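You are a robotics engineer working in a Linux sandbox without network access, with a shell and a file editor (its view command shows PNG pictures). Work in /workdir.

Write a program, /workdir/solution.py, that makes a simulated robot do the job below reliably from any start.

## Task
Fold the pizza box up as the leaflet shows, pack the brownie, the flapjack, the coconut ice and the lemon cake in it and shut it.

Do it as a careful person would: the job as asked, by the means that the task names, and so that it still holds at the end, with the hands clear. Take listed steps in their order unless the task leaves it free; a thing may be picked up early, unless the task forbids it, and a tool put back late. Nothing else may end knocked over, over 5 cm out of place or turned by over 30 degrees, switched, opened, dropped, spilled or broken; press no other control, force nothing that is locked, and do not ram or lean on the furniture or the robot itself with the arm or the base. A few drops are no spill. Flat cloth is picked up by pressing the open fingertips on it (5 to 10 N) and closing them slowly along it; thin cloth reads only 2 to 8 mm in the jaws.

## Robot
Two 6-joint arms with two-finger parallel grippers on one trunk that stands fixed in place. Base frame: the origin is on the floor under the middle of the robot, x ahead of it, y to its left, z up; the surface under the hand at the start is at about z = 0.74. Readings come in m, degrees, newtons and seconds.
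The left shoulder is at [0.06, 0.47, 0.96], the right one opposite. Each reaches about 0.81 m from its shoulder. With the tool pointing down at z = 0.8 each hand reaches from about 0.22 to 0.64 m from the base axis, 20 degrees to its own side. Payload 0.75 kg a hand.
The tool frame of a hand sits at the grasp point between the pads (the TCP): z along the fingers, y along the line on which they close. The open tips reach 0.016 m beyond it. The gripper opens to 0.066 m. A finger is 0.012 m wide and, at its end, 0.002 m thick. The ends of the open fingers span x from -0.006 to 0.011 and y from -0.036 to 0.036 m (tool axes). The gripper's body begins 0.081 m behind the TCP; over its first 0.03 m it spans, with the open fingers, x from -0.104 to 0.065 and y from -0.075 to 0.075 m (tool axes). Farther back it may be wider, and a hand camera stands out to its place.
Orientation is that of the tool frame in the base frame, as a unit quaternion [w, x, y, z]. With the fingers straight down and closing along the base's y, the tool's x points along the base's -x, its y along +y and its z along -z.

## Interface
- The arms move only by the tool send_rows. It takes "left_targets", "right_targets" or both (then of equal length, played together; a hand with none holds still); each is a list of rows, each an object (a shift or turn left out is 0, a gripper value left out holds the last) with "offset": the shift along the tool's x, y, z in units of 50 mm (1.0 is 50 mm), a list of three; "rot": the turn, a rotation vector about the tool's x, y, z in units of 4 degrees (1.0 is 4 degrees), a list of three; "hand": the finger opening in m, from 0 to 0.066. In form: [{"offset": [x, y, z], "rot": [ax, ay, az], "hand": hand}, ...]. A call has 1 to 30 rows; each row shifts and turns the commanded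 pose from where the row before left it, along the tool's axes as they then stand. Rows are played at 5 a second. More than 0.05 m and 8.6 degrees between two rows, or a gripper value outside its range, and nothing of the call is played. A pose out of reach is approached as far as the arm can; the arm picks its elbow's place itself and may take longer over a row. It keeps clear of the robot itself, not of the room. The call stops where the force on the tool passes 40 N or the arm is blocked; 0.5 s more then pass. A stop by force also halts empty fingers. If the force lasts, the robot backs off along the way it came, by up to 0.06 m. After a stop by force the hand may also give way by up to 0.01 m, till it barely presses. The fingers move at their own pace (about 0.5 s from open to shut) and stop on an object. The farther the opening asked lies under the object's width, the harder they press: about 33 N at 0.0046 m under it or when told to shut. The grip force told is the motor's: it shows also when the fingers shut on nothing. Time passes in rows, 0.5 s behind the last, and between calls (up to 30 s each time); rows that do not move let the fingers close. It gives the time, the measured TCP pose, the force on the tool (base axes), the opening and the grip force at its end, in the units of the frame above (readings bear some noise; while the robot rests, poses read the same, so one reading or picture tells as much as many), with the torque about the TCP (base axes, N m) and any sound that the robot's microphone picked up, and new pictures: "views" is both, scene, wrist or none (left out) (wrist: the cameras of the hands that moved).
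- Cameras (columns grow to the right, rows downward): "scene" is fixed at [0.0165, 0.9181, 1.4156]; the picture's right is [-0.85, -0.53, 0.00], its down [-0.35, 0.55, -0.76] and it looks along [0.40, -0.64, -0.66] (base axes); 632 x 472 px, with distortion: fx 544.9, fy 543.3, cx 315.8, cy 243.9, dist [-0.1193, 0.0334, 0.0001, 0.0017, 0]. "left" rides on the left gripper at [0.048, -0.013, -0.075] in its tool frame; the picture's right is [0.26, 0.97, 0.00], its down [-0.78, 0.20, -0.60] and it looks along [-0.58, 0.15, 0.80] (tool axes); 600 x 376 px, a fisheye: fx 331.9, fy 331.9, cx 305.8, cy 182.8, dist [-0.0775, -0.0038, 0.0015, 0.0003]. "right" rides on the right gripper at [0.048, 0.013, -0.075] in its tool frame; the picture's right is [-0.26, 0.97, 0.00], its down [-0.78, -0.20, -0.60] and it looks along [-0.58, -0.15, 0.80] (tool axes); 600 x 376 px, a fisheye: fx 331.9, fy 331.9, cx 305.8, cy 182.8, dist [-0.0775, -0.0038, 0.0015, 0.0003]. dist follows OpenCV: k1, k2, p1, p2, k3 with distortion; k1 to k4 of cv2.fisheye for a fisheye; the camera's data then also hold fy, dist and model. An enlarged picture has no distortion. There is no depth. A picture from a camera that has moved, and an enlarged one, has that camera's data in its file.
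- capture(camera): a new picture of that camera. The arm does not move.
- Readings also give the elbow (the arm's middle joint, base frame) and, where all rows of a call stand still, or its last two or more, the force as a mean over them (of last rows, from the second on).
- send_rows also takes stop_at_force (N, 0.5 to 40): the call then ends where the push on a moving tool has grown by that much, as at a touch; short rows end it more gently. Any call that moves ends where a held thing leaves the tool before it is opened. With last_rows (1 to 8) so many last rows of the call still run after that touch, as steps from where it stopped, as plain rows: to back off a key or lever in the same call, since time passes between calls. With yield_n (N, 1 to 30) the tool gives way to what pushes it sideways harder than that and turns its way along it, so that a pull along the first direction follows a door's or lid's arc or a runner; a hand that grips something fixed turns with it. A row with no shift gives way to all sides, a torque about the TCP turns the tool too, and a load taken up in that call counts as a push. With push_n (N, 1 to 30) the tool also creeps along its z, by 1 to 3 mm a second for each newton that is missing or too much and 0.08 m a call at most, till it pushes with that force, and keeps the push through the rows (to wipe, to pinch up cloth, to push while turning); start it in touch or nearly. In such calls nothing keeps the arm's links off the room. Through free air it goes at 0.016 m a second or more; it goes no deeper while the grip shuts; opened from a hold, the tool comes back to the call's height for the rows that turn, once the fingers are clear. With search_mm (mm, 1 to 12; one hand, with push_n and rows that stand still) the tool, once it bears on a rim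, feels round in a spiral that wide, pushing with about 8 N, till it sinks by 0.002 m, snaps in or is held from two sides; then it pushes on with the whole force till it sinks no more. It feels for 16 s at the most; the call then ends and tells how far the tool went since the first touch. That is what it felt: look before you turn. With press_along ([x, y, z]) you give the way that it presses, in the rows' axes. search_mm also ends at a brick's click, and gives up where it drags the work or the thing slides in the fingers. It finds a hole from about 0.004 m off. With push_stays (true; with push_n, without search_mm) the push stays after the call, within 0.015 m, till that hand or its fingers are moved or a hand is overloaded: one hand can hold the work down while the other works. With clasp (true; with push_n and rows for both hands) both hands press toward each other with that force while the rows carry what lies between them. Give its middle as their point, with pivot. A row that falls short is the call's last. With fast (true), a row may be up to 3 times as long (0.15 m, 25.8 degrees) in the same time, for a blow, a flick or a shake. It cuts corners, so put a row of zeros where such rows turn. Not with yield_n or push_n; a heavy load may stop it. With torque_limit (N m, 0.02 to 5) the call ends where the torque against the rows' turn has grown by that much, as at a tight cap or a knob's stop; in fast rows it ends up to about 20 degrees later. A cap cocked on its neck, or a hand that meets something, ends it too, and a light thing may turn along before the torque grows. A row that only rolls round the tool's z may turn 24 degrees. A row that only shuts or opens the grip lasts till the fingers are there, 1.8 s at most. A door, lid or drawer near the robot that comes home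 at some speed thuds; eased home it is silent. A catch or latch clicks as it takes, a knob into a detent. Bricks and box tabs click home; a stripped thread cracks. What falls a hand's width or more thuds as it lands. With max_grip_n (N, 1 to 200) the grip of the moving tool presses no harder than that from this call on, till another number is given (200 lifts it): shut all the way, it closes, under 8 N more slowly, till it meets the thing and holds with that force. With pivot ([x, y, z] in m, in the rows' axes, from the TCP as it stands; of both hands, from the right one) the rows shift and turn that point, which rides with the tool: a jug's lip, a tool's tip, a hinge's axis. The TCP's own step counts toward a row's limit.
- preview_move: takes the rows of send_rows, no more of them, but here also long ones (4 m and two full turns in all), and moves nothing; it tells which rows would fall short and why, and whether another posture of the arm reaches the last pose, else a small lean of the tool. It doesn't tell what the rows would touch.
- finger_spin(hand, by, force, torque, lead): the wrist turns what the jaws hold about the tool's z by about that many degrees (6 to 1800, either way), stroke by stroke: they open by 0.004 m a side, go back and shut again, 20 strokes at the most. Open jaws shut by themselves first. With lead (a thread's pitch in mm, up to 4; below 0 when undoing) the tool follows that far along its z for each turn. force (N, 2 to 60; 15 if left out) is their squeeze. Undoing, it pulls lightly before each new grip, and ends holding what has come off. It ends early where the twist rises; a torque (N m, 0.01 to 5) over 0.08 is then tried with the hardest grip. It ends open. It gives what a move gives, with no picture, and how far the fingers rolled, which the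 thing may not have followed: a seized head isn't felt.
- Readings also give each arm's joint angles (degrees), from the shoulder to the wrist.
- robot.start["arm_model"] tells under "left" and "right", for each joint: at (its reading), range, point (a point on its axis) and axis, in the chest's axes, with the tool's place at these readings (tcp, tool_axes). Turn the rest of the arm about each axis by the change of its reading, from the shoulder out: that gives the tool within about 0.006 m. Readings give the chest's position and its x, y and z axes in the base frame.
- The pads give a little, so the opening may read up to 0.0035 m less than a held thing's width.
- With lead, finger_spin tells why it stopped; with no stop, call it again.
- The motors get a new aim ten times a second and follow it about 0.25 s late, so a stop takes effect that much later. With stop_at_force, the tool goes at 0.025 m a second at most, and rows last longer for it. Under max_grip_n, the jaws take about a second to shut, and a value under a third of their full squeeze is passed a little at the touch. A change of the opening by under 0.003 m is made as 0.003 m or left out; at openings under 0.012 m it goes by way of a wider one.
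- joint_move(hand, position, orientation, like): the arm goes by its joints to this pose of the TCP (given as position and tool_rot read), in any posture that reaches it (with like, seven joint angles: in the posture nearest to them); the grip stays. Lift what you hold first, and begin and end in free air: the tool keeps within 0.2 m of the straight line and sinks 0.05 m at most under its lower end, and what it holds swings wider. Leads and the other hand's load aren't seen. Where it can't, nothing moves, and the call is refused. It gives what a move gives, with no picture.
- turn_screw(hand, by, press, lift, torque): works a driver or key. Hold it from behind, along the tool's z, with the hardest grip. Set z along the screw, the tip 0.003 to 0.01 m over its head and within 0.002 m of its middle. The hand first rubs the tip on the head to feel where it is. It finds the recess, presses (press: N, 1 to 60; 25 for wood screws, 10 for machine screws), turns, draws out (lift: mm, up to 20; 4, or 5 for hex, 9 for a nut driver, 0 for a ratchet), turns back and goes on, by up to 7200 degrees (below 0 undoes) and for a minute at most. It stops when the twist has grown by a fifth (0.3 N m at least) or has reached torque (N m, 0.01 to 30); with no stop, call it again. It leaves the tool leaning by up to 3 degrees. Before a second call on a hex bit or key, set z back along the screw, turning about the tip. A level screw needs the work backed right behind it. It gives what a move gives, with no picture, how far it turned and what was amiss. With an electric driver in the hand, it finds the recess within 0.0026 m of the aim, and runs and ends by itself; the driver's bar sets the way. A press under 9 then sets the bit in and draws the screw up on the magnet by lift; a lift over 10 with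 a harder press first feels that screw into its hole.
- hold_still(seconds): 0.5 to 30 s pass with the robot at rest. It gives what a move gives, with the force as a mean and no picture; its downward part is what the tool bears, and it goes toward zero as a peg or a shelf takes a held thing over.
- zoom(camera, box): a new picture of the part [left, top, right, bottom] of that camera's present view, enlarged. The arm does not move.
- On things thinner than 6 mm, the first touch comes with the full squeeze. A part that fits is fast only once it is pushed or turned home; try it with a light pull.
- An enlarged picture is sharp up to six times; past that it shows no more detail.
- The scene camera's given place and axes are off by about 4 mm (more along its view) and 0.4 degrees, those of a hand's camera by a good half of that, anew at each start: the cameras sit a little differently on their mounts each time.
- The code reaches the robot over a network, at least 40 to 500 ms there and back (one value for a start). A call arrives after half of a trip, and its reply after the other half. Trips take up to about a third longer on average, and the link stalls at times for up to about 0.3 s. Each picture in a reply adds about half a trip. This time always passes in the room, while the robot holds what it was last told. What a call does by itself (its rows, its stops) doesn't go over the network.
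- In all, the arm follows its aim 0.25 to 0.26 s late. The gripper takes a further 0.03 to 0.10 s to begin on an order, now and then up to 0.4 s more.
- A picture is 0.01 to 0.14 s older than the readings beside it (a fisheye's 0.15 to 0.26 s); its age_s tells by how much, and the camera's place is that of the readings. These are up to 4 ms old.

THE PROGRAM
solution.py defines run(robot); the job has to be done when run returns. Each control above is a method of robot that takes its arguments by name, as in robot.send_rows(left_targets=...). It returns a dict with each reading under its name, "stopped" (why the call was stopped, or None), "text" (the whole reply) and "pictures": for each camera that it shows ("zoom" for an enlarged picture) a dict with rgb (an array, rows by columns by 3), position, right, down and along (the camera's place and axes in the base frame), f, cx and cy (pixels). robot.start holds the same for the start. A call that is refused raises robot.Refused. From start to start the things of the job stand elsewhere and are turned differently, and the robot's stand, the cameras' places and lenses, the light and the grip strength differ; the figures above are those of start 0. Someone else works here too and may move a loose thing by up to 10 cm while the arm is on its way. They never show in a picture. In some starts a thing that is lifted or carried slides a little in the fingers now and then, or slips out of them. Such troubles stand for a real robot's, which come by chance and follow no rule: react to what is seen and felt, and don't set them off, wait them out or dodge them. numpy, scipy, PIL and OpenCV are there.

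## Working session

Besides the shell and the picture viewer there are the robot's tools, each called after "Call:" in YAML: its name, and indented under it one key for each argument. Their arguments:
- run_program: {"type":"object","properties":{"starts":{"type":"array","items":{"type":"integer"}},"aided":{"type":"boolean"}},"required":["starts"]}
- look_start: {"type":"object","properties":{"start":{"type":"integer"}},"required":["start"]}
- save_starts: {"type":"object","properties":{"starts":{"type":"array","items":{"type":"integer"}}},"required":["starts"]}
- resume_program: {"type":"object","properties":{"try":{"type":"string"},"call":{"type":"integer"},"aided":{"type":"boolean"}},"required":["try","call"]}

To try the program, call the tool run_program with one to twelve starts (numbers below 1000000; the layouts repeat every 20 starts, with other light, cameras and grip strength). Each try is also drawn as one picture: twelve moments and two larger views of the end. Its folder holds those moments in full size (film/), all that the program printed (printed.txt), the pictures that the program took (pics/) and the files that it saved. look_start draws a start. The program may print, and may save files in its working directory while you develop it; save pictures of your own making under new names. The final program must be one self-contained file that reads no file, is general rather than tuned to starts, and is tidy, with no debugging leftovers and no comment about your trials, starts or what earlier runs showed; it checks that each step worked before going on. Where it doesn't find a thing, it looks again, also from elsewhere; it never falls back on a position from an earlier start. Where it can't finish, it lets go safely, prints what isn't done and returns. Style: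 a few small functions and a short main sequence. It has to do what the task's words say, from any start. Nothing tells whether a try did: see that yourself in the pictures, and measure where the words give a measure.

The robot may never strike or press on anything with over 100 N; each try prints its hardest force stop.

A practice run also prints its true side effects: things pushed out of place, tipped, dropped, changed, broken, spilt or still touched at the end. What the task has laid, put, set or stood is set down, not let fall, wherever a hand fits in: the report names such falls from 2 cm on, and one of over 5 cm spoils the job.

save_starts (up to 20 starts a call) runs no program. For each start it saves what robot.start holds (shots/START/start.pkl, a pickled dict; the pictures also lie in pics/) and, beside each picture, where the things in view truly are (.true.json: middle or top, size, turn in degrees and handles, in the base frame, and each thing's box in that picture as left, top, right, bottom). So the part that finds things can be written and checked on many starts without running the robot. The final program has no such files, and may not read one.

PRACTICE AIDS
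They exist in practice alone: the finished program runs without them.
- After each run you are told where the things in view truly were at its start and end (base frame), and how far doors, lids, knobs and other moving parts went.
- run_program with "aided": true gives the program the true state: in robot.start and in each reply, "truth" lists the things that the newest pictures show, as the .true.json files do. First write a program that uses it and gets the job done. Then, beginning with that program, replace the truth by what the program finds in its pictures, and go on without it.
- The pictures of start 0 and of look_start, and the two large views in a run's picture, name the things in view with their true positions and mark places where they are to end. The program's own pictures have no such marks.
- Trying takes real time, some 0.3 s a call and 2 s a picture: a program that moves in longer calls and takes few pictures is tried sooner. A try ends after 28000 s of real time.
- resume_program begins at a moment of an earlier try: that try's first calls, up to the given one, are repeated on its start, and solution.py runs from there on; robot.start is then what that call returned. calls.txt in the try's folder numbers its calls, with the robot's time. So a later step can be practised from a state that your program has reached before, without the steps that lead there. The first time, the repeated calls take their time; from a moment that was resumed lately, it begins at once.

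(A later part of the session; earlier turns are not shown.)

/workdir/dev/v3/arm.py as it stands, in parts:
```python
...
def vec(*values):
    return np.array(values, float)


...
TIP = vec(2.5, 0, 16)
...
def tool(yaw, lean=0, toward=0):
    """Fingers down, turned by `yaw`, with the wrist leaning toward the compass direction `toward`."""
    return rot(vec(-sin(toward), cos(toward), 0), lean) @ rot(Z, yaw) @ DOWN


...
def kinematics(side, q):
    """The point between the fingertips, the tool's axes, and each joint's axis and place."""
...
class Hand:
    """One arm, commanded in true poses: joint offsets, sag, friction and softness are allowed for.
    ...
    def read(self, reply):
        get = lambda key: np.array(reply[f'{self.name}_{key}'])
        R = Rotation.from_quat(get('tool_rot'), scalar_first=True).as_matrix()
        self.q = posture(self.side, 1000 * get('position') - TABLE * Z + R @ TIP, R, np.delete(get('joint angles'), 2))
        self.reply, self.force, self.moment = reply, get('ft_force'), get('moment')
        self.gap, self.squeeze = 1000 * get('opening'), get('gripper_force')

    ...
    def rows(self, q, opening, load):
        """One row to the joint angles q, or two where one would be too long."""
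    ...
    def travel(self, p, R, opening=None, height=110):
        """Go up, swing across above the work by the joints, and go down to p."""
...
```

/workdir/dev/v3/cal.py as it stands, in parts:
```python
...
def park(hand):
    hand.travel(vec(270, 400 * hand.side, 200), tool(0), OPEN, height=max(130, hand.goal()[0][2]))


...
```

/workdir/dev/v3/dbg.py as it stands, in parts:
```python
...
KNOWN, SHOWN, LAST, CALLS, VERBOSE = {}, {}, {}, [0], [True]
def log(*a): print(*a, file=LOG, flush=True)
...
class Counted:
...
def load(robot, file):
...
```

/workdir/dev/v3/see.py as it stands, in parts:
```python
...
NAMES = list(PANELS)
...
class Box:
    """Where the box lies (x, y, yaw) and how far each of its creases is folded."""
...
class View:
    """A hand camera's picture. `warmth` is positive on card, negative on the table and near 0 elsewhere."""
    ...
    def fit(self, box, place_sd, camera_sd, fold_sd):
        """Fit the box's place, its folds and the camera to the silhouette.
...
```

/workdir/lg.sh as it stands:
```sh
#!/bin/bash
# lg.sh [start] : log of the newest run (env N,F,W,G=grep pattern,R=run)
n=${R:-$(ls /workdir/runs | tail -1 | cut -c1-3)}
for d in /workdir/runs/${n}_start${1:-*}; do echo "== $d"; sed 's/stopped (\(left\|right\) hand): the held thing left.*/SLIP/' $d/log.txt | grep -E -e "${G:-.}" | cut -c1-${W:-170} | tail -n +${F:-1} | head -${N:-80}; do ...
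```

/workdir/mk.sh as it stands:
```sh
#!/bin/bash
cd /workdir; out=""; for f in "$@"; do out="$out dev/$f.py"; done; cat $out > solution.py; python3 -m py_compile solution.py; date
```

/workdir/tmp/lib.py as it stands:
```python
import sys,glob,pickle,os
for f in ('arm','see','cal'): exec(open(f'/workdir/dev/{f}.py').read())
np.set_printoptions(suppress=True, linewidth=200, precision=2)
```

View /workdir/tmp/a.png

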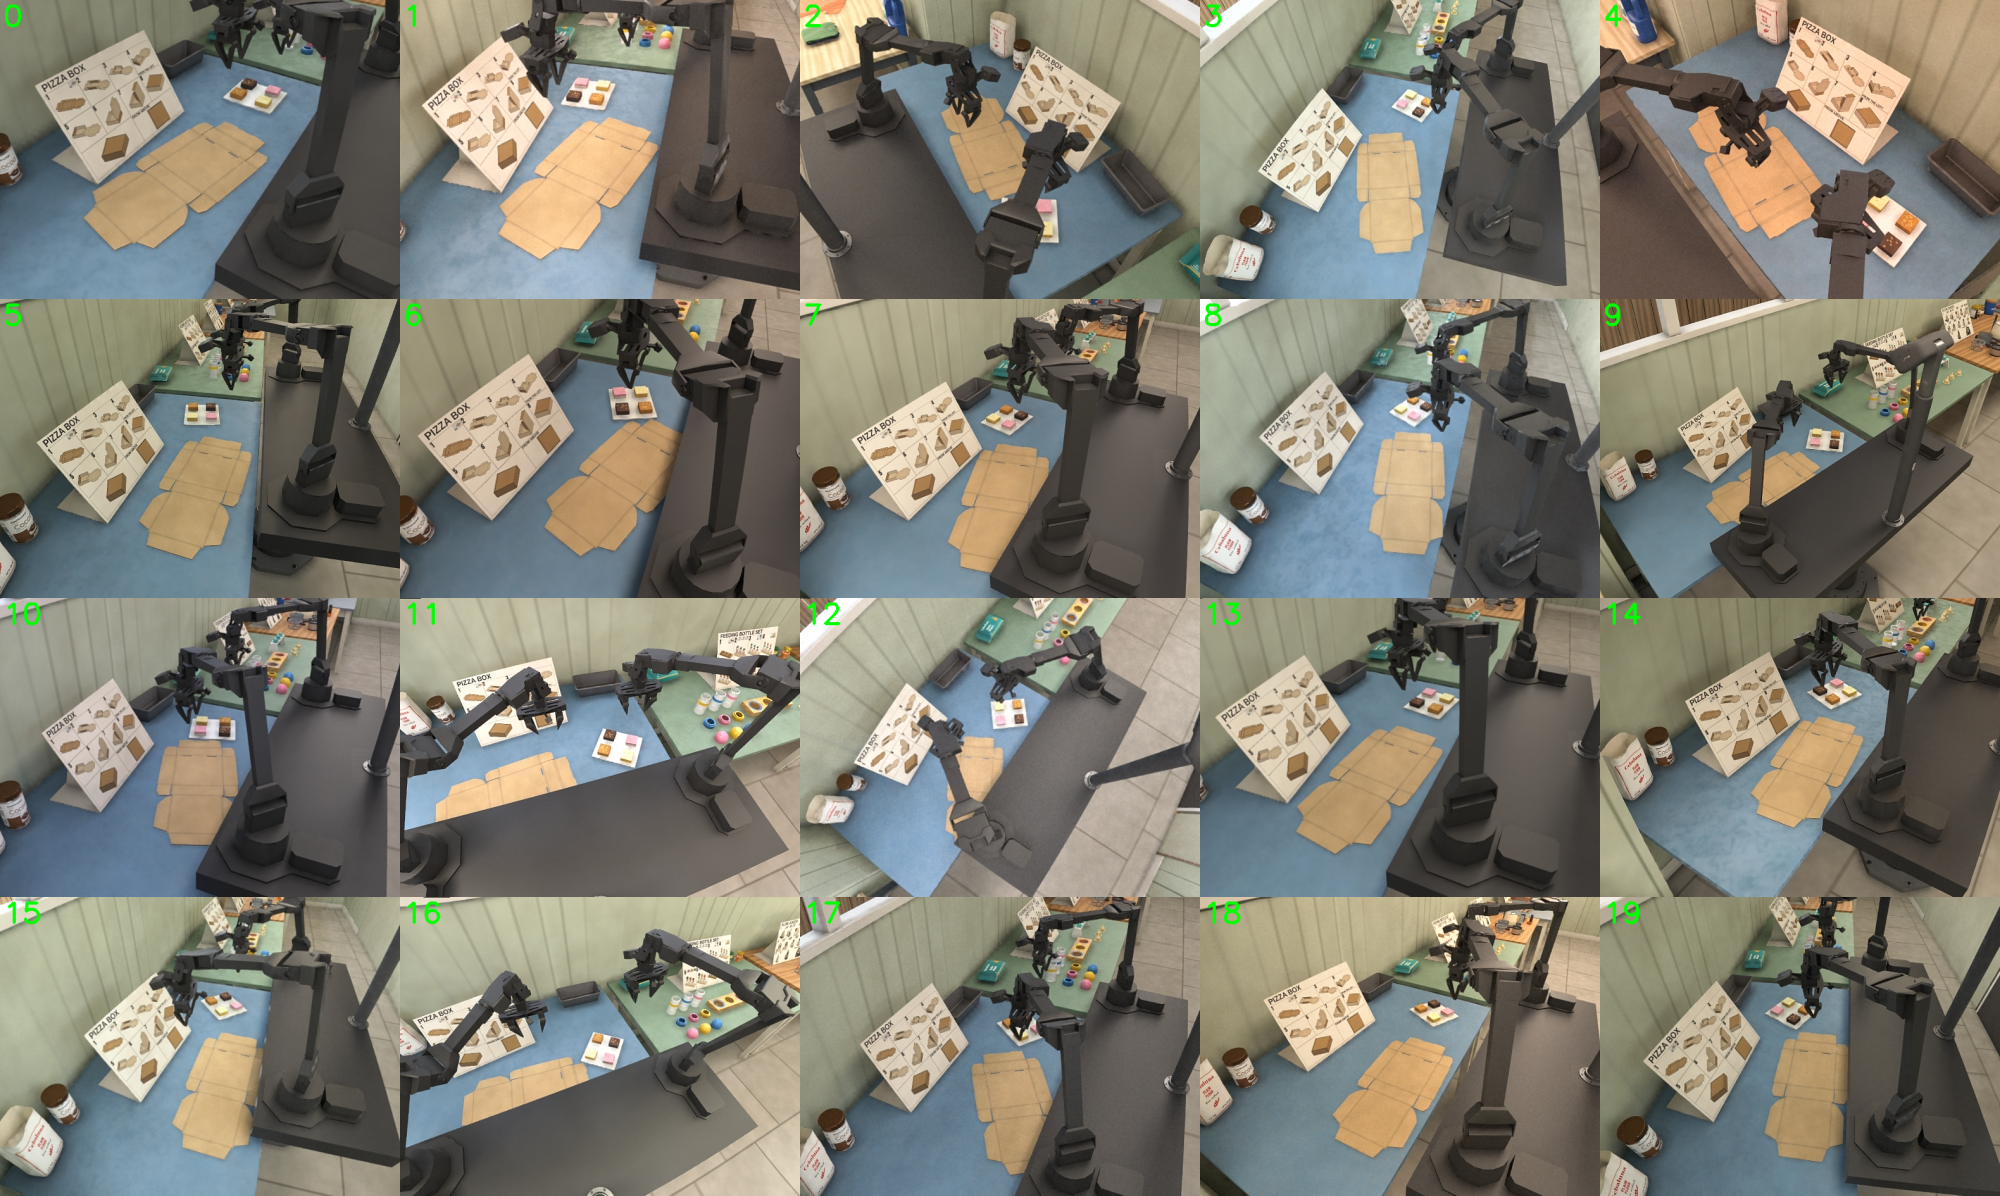

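```bash
cd /workdir; python3 - <<'E'
import json
for i in range(20):
    T={}
    for c in ('scene','left','right'):
        for t in json.load(open(f'shots/{i}/pics/000_{c}.true.json'))['things']: T[t['name']]=t
    f=lambda n:(tuple(round(1000*x) for x in T[n]['centre'][:2])+(round(T[n]['yaw']),)) if n in T else None
    print(i,'box',f('pizza box'),'leaf',f('leaflet'),'slab',f('square cake slab'),[f(n) for n in ('brownie','flapjack','coconut ice','lemon cake')].count(None), T.get('leaflet',{}).get('size') if i<2 else '', set(n for n in T if not n.startswith('pizza'))-{'leaflet','square cake slab','brownie','flapjack','coconut ice','lemon cake'})
E
cat > dev/e_id.py <<'E'
def run(robot):
    robot = Counted(robot); VERBOSE[0] = False
    left, right = Hand(robot, 'left'), Hand(robot, 'right')
    park(right); park(left)
    first = True
    for hand, y in ((left, 200), (left, 400), (right, 0)):
      for yaw, lean, toward, z, gap in ((-90, 0, 0, 3, 66), (-90, 0, 0, 3, 0), (-90, -4, 0, 3, 66), (-70, 0, 0, 3, 66), (-110, 0, 0, 3, 66), (-90, 0, 0, 20, 66), (-90, 0, 0, 30, 34), (-90, 0, 0, 45, 34), (90, 0, 0, 36, 66), (0, 0, 0, 3, 66), (0, 0, 0, 30, 0),
                               (90, 24, -90, 14, 56), (0, 28, -90, 3, 0), (0, 28, -90, 53, 0), (90, 22, 175, 56, 0), (-90, 35, 180, 3, 40), (-90, 0, 0, 110, 66)):
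        R = tool(yaw, lean, toward)
        try: hand.travel(vec(360, y, 160), R, gap)
        except Trouble: continue
        p0, R0, _ = kinematics(hand.side, hand.sent); rows = []; c = p0 - R0 @ TIP
        for x in [330] + list(range(310, 169, -5)):
            t = vec(x, y, z) - R0 @ TIP; rows.append({'offset': list(R0.T @ (t - c) / 50)}); c = t
        text = robot.preview_move(**{hand.name + '_targets': rows})['text']
        if first: log(text); first = False
        m = re.findall(r'row (\d+): ([^;]*)', text)
        log(hand.name, y, (yaw, lean, toward, z, gap), [(310 - 5 * (int(a) - 2), b[:40]) for a, b in m[:1]])
      park(hand)
E
./mk.sh arm see cal dbg e_id
```

```text
0 box (404, 283, -12) leaf None slab (428, -131, -90) 0 None set()
1 box (352, 281, -17) leaf (671, 273, -89) slab (480, -61, 1) 0 [0.42, 0.193, 0.265] set()
2 box (401, 159, -8) leaf None slab (371, -155, 59) 0  set()
3 box (483, 297, 21) leaf None slab (460, -115, 72) 0  set()
4 box (412, 158, -8) leaf None slab (570, -198, -173) 0  set()
5 box (361, 290, -7) leaf None slab (464, -99, -169) 0  set()
6 box (290, 121, -19) leaf None slab (396, -157, 25) 0  set()
7 box (322, 216, 16) leaf None slab None 0  set()
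8 box (421, 142, 13) leaf None slab (511, -212, 157) 0  set()
9 box (350, 130, -1) leaf None slab (397, -234, 129) 0  set()
10 box (377, 117, 21) leaf None slab (434, -172, 108) 0  set()
11 box (268, 173, 6) leaf (645, 146, -86) slab (347, -250, -35) 0  set()
12 box (294, 282, 30) leaf None slab (335, -96, 130) 0  set()
13 box (369, 204, -5) leaf None slab (369, -211, -9) 0  set()
14 box (380, 279, 8) leaf None slab None 0  {'feeding bottle'}
15 box (295, 323, -2) leaf (628, 344, -98) slab (404, -84, -137) 0  set()
16 box (255, 65, -6) leaf None slab (345, -254, -131) 0  set()
17 box (356, 141, 31) leaf None slab (433, -214, -128) 0  set()
18 box (392, 191, 3) leaf None slab (473, -238, -116) 0  set()
19 box (308, 185, 0) leaf None slab None 0  set()
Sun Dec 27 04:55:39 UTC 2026
```

Call:
run_program:
  starts: [38]
  aided: true

```text
start 38: the program ran to its end; ended at 132 s after 109 calls; force stops 0; side effects: none; picture: runs/058_start38/film.png
truly, at the start (base frame, m): pizza box middle [0.392, 0.191, 0.741], turned 3.0 degrees; brownie middle [0.499, -0.299, 0.759], turned -117.0 degrees; pizza box inside top [0.392, 0.192, 0.743], turned 3.0 degrees; flapjack middle [0.537, -0.222, 0.759], turned -115.0 degrees; coconut ice middle [0.409, -0.255, 0.759], turned -113.0 degrees; lemon cake middle [0.448, -0.178, 0.759], turned -116.0 degrees; pizza box front wall middle [0.397, 0.074, 0.741], turned to -0.0 degrees (shut 90.0, open 0.0); pizza box left front ear middle [0.285, 0.068, 0.741], turned to -0.0 degrees (shut 90.0, open 0.0); pizza box wall top middle [0.398, 0.045, 0.741], turned to -0.0 degrees (shut 90.0, open 0.0); pizza box inner wall middle [0.399, 0.016, 0.741], turned to 0.0 degrees (shut 90.0, open 0.0); pizza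 box left side middle [0.28, 0.186, 0.741], turned to 0.0 degrees (shut 90.0, open 0.0); pizza box right front ear middle [0.509, 0.078, 0.741], turned to -0.0 degrees (shut 90.0, open 0.0); pizza box right side middle [0.504, 0.196, 0.741], turned to 0.0 degrees (shut 90.0, open 0.0); pizza box back wall middle [0.386, 0.308, 0.741], turned to -0.0 degrees (shut 90.0, open 0.0); pizza box left back ear middle [0.275, 0.302, 0.741], turned to 0.0 degrees (shut 90.0, open 0.0); square cake slab middle [0.473, -0.238, 0.744], turned -116.0 degrees
truly, at the end (base frame, m): pizza box middle [0.392, 0.191, 0.741], turned 3.0 degrees; brownie middle [0.499, -0.299, 0.759], turned -117.0 degrees; pizza box inside top [0.392, 0.192, 0.743], turned 3.0 degrees; flapjack middle [0.537, -0.222, 0.759], turned -115.0 degrees; coconut ice middle [0.409, -0.255, 0.759], turned -113.0 degrees; lemon cake middle [0.448, -0.178, 0.759], turned -116.0 degrees; pizza box left lid wing middle [0.279, 0.419, 0.741], turned to 0.0 degrees (shut 90.0, open 0.0); pizza box left back ear middle [0.275, 0.302, 0.741], turned to 0.0 degrees (shut 90.0, open 0.0); pizza box lid middle [0.381, 0.42, 0.741], turned to 0.0 degrees (shut 90.0, open 0.0); pizza box back wall middle [0.386, 0.308, 0.741], turned to -0.0 degrees (shut 90.0, open 0.0); pizza box lid flap middle [0.377, 0.527, 0.741], turned to 0.0 degrees (shut 90.0, open 0.0); pizza box right lid wing middle [0.483, 0.428, 0.741], turned to 0.0 degrees (shut 90.0, open 0.0); pizza box left side middle [0.28, 0.186, 0.741], turned to 0.0 degrees (shut 90.0, open 0.0); pizza box right back ear middle [0.498, 0.312, 0.741], turned to 0.0 degrees (shut 90.0, open 0.0); square cake slab middle [0.473, -0.238, 0.744], turned -116.0 degrees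; pizza box right side middle [0.504, 0.196, 0.741], turned to 0.0 degrees (shut 90.0, open 0.0)
truly, parts that move: pizza box front wall turns from 90 (shut) to 0 (open) degrees: -0 at the start, -0 to -0 on the way, -0 at the end; pizza box left front ear turns from 90 (shut) to 0 (open) degrees: -0 at the start, -0 to -0 on the way, -0 at the end; pizza box wall top turns from 90 (shut) to 0 (open) degrees: -0 at the start, -0 to -0 on the way, -0 at the end; pizza box inner wall turns from 90 (shut) to 0 (open) degrees: 0 at the start, 0 to 0 on the way, 0 at the end; pizza box left side turns from 90 (shut) to 0 (open) degrees: 0 at the start, 0 to 0 on the way, 0 at the end; pizza box right front ear turns from 90 (shut) to 0 (open) degrees: -0 at the start, -0 to -0 on the way, -0 at the end; pizza box right side turns from 90 (shut) to 0 (open) degrees: 0 at the start, 0 to 0 on the way, 0 at the end; pizza box back wall turns from 90 (shut) to 0 (open) degrees: -0 at the start, -0 to -0 on the way, -0 at the end
```

```bash
cd /workdir; N=80 W=700 ./lg.sh
```

```text
== /workdir/runs/058_start38
left hand would fall short: row 14, 15, 16, 17, 18, 19, 20, 21, 22, 23, 24, 25, 26, 27, 28, 29, 30 (row 14: the arm would meet the robot's body; short by 0.005 m and 0.0 degrees; no clear posture reaches the last pose from here)
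left 200 (-90, 0, 0, 3, 66) [(250, "the arm would meet the robot's body")]
left 200 (-90, 0, 0, 3, 0) [(250, "the arm would meet the robot's body")]
left 200 (-90, -4, 0, 3, 66) [(255, "the arm would meet the robot's body")]
left 200 (-70, 0, 0, 3, 66) [(250, "the arm would meet the robot's body")]
left 200 (-110, 0, 0, 3, 66) [(250, "the arm would meet the robot's body")]
left 200 (-90, 0, 0, 20, 66) [(235, "the arm would meet the robot's body")]
left 200 (-90, 0, 0, 30, 34) [(215, "the arm would meet the robot's body")]
left 200 (-90, 0, 0, 45, 34) [(215, "the arm would meet the robot's body")]
left 200 (90, 0, 0, 36, 66) [(235, "the arm would meet the robot's body")]
left 200 (0, 0, 0, 3, 66) [(230, "the arm would meet the robot's body")]
left 200 (0, 0, 0, 30, 0) [(195, "the arm would meet the robot's body")]
left 200 (90, 24, -90, 14, 56) [(250, "the arm would meet the robot's body")]
left 200 (0, 28, -90, 3, 0) [(235, "the arm would meet the robot's body")]
left 200 (0, 28, -90, 53, 0) [(195, "the arm would meet the robot's body")]
left 200 (90, 22, 175, 56, 0) [(315, 'joint 6 at its end (1 is at the shoulder')]
left 200 (-90, 35, 180, 3, 40) [(300, "the arm would meet the robot's body")]
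left 200 (-90, 0, 0, 110, 66) []
left 400 (-90, 0, 0, 3, 66) [(250, "the arm would meet the robot's body")]
left 400 (-90, 0, 0, 3, 0) [(250, "the arm would meet the robot's body")]
left 400 (-90, -4, 0, 3, 66) [(255, "the arm would meet the robot's body")]
left 400 (-70, 0, 0, 3, 66) [(250, "the arm would meet the robot's body")]
left 400 (-110, 0, 0, 3, 66) [(250, "the arm would meet the robot's body")]
left 400 (-90, 0, 0, 20, 66) [(235, "the arm would meet the robot's body")]
left 400 (-90, 0, 0, 30, 34) [(235, "the arm would meet the robot's body")]
left 400 (-90, 0, 0, 45, 34) [(230, "the arm would meet the robot's body")]
left 400 (90, 0, 0, 36, 66) [(235, "the arm would meet the robot's body")]
left 400 (0, 0, 0, 3, 66) [(230, "the arm would meet the robot's body")]
left 400 (0, 0, 0, 30, 0) [(200, "the arm would meet the robot's body")]
left 400 (90, 24, -90, 14, 56) [(250, "the arm would meet the robot's body")]
left 400 (0, 28, -90, 3, 0) [(235, "the arm would meet the robot's body")]
left 400 (0, 28, -90, 53, 0) [(195, "the arm would meet the robot's body")]
left 400 (90, 22, 175, 56, 0) [(275, "the arm would meet the robot's body")]
left 400 (-90, 35, 180, 3, 40) [(300, "the arm would meet the robot's body")]
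left 400 (-90, 0, 0, 110, 66) [(200, "the arm would meet the robot's body")]
right 0 (-90, 0, 0, 3, 66) [(250, "the arm would meet the robot's body")]
right 0 (-90, 0, 0, 3, 0) [(250, "the arm would meet the robot's body")]
right 0 (-90, -4, 0, 3, 66) [(255, "the arm would meet the robot's body")]
right 0 (-70, 0, 0, 3, 66) [(250, "the arm would meet the robot's body")]
right 0 (-110, 0, 0, 3, 66) [(255, 'joint 6 at its end (1 is at the shoulder')]
right 0 (-90, 0, 0, 20, 66) [(235, "the arm would meet the robot's body")]
right 0 (-90, 0, 0, 30, 34) [(215, "the arm would meet the robot's body")]
right 0 (-90, 0, 0, 45, 34) [(215, "the arm would meet the robot's body")]
right 0 (90, 0, 0, 36, 66) [(230, "the arm would meet the robot's body")]
right 0 (0, 0, 0, 3, 66) [(230, "the arm would meet the robot's body")]
right 0 (0, 0, 0, 30, 0) [(200, "the arm would meet the robot's body")]
right 0 (90, 24, -90, 14, 56) [(250, "the arm would meet the robot's body")]
right 0 (0, 28, -90, 3, 0) [(240, "the arm would meet the robot's body")]
right 0 (0, 28, -90, 53, 0) [(195, "the arm would meet the robot's body")]
right 0 (90, 22, 175, 56, 0) [(215, "the arm would meet the robot's body")]
right 0 (-90, 0, 0, 110, 66) []
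```

```bash
cd /workdir
cat >> tmp/lib.py <<'E'
class FakeHand:
    camera=Hand.camera
    def __init__(s,d): s.name=d['name']; s.side=1 if s.name=='left' else -1; s.q=d['q']; s.offsets=d['offsets']; s.mount_error=d['mount_error']; s.mount=d['mount']; s.gap=d.get('gap',66)
def loadview(f):
    d=pickle.load(open(f,'rb')); v=View(d['picture'],FakeHand(d)); b=d['truth'].get('pizza box')
    t=Box([b['centre'][0]*1000,b['centre'][1]*1000,b['yaw']],{**dict.fromkeys(NAMES,0.0),**d['known']}) if b else None
    return v,t,d
SH={'near side': 'NS', 'far side': 'FS', 'near front ear': 'nf', 'far front ear': 'ff', 'near back ear': 'nb', 'far back ear': 'fb', 'front': 'F', 'top': 'T', 'inner': 'I','back': 'B', 'lid': 'lid', 'near wing': 'nw', 'far wing': 'fw', 'flap': 'fl', 'floor': ''}
E
cat > tmp/f1.py <<'E'
exec(open('/workdir/tmp/lib.py').read())
import time
rng=np.random.default_rng(0)
fs=sorted(glob.glob('/workdir/runs/039_start38/view*')+glob.glob('/workdir/runs/04[345]_start38/view*'))
prev={}
for f in fs:
    v,t,d=loadview(f)
    ch=[n for n in NAMES if abs(t.folds[n]-prev.get(n,0))>3]; prev=dict(t.folds)
    if not ch: continue
    b=Box(t.place+rng.normal(size=3)*(5,5,2),{n:a+(rng.normal()*6 if n in ch else 0) for n,a in t.folds.items()})
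    t0=time.time(); s,nudge,cov,sup=v.fit(b,(8,3),(0.5,0.15),{n:10 for n in ch})
    print(f[-24:-4],'n',sup,'place',s.place-t.place,' '.join(f'{SH[n]}={t.folds[n]:.0f}{s.folds[n]-t.folds[n]:+.1f}({np.sqrt(cov[9+i,9+i]):.1f})' for i,n in enumerate(ch)),f'{time.time()-t0:.1f}s')
E
python3 tmp/f1.py
```

```text
039_start38/view0512 n 77 place [-0.82  0.28 -0.34] I=87-3.2(1.2) NS=82-3.2(10.0) nf=82+2.2(10.0) nb=78+7.8(10.0) FS=80-2.3(1.3) ff=76+1.6(2.4) fb=80-7.6(10.0) 0.1s
039_start38/view0542 n 90 place [-0.26 -0.28 -0.04] F=15+1.3(0.3) 0.1s
039_start38/view0559 n 100 place [-2.81 -0.17  0.26] F=24+1.5(0.3) FS=76-2.2(0.6) 0.1s
039_start38/view0577 n 77 place [-0.11  2.18  0.52] F=52-2.3(1.5) I=73+3.2(0.9) 0.1s
039_start38/view0612 n 87 place [ 2.41 -2.19 -0.23] T=28+12.6(7.9) I=85+16.5(7.3) NS=84+1.3(10.0) FS=83+1.2(1.1) ff=82-1.3(10.0) 0.1s
043_start38/view0634 n 130 place [ 3.36 -0.99  1.2 ] F=90+2.1(10.0) T=79-3.9(10.0) I=100-0.8(10.0) NS=89+4.7(10.0) nf=90+9.0(10.0) FS=89+1.3(0.3) ff=90+9.1(10.0) 0.1s
043_start38/view0653 n 109 place [ 1.12 -0.71  1.01] fw=5-0.7(4.0) 0.1s
043_start38/view0670 n 92 place [ 2.21 -1.92  1.  ] fw=36-5.3(1.9) 0.1s
043_start38/view0690 n 72 place [ -0.08 -10.09  -1.28] fw=85+7.1(0.4) 0.1s
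043_start38/view0726 n 217 place [-0.92  2.45 -0.5 ] nw=18-1.9(6.5) 0.1s
043_start38/view0744 n 224 place [-1.32  2.97  0.16] nw=39-0.8(2.2) 0.1s
043_start38/view0761 n 208 place [-0.82  1.64  0.16] nw=83-4.3(1.1) 0.1s
043_start38/view0800 n 80 place [ 1.78 -1.27  0.21] fl=12-13.2(10.0) 0.1s
044_start38/view0764 n 74 place [-0.82 -0.25  0.29] fl=0-0.4(1.8) 0.1s
044_start38/view0802 n 77 place [ 1.55 -0.98  0.06] fl=21+5.6(10.0) 0.1s
045_start38/view0764 n 74 place [-1.58 -0.44  0.18] fl=0-0.5(1.8) 0.1s
045_start38/view0802 n 51 place [-1.09 -0.27  0.  ] fl=20-3.6(2.1) 0.1s
045_start38/view0821 n 81 place [-1.62 -0.1  -0.42] fl=55-1.3(0.7) 0.1s
```

```bash
cd /workdir; wc -l dev/*.py; cat mk.sh sum.sh lg.sh
```

```text
  234 dev/arm.py
   62 dev/cal.py
   92 dev/dbg.py
   77 dev/e1.py
   19 dev/e_id.py
    7 dev/e_loc.py
   16 dev/e_run.py
  106 dev/lid.py
  248 dev/ops.py
   20 dev/pack.py
  173 dev/see.py
 1054 total
#!/bin/bash
cd /workdir; out=""; for f in "$@"; do out="$out dev/$f.py"; done; cat $out > solution.py; python3 -m py_compile solution.py; date
#!/bin/bash
# compact summary of the newest run
N=600 W=170 G="${G:-seen|---|STOP|CKPT|TROUBLE|reached}" ./lg.sh $1 | python3 -c "
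import sys,re
old={};out=''
for l in sys.stdin:
    l=l.strip()
    if l.startswith('=='): old={};out+='\n'+l[-12:]
    elif l.startswith('---'): out+='\n '+l[4:]+':'
    elif l.startswith('seen'):
        m=re.search(r'n \d+ \[(.*?)\] (\{.*)',l); d=dict((k,int(v)) for k,v in re.findall(r\"'(\w+)': (-?\d+)\",m[2]))
        out+=' ['+','.join(x.strip('.') for x in m[1].split())+']'+''.join(f'{k}={v} ' for k,v in d.items() if abs(v-old.get(k,0))>2); old.update({k:v for k,v in d.items() if abs(v-old.get(k,0))>2})
    elif l.startswith('STOP'): out+=' STOP'+(re.findall(r'at (\d+) N',l) or ['slip'])[0]
    elif l.startswith('reached'): out+=' r'+l[8:].replace(' true ','/')
    else: out+=' '+l
print(out)"
#!/bin/bash
# lg.sh [start] : log of the newest run (env N,F,W,G=grep pattern,R=run)
n=${R:-$(ls /workdir/runs | tail -1 | cut -c1-3)}
for d in /workdir/runs/${n}_start${1:-*}; do echo "== $d"; sed 's/stopped (\(left\|right\) hand): the held thing left.*/SLIP/' $d/log.txt | grep -E -e "${G:-.}" | cut -c1-${W:-170} | tail -n +${F:-1} | head -${N:-80}; done
```

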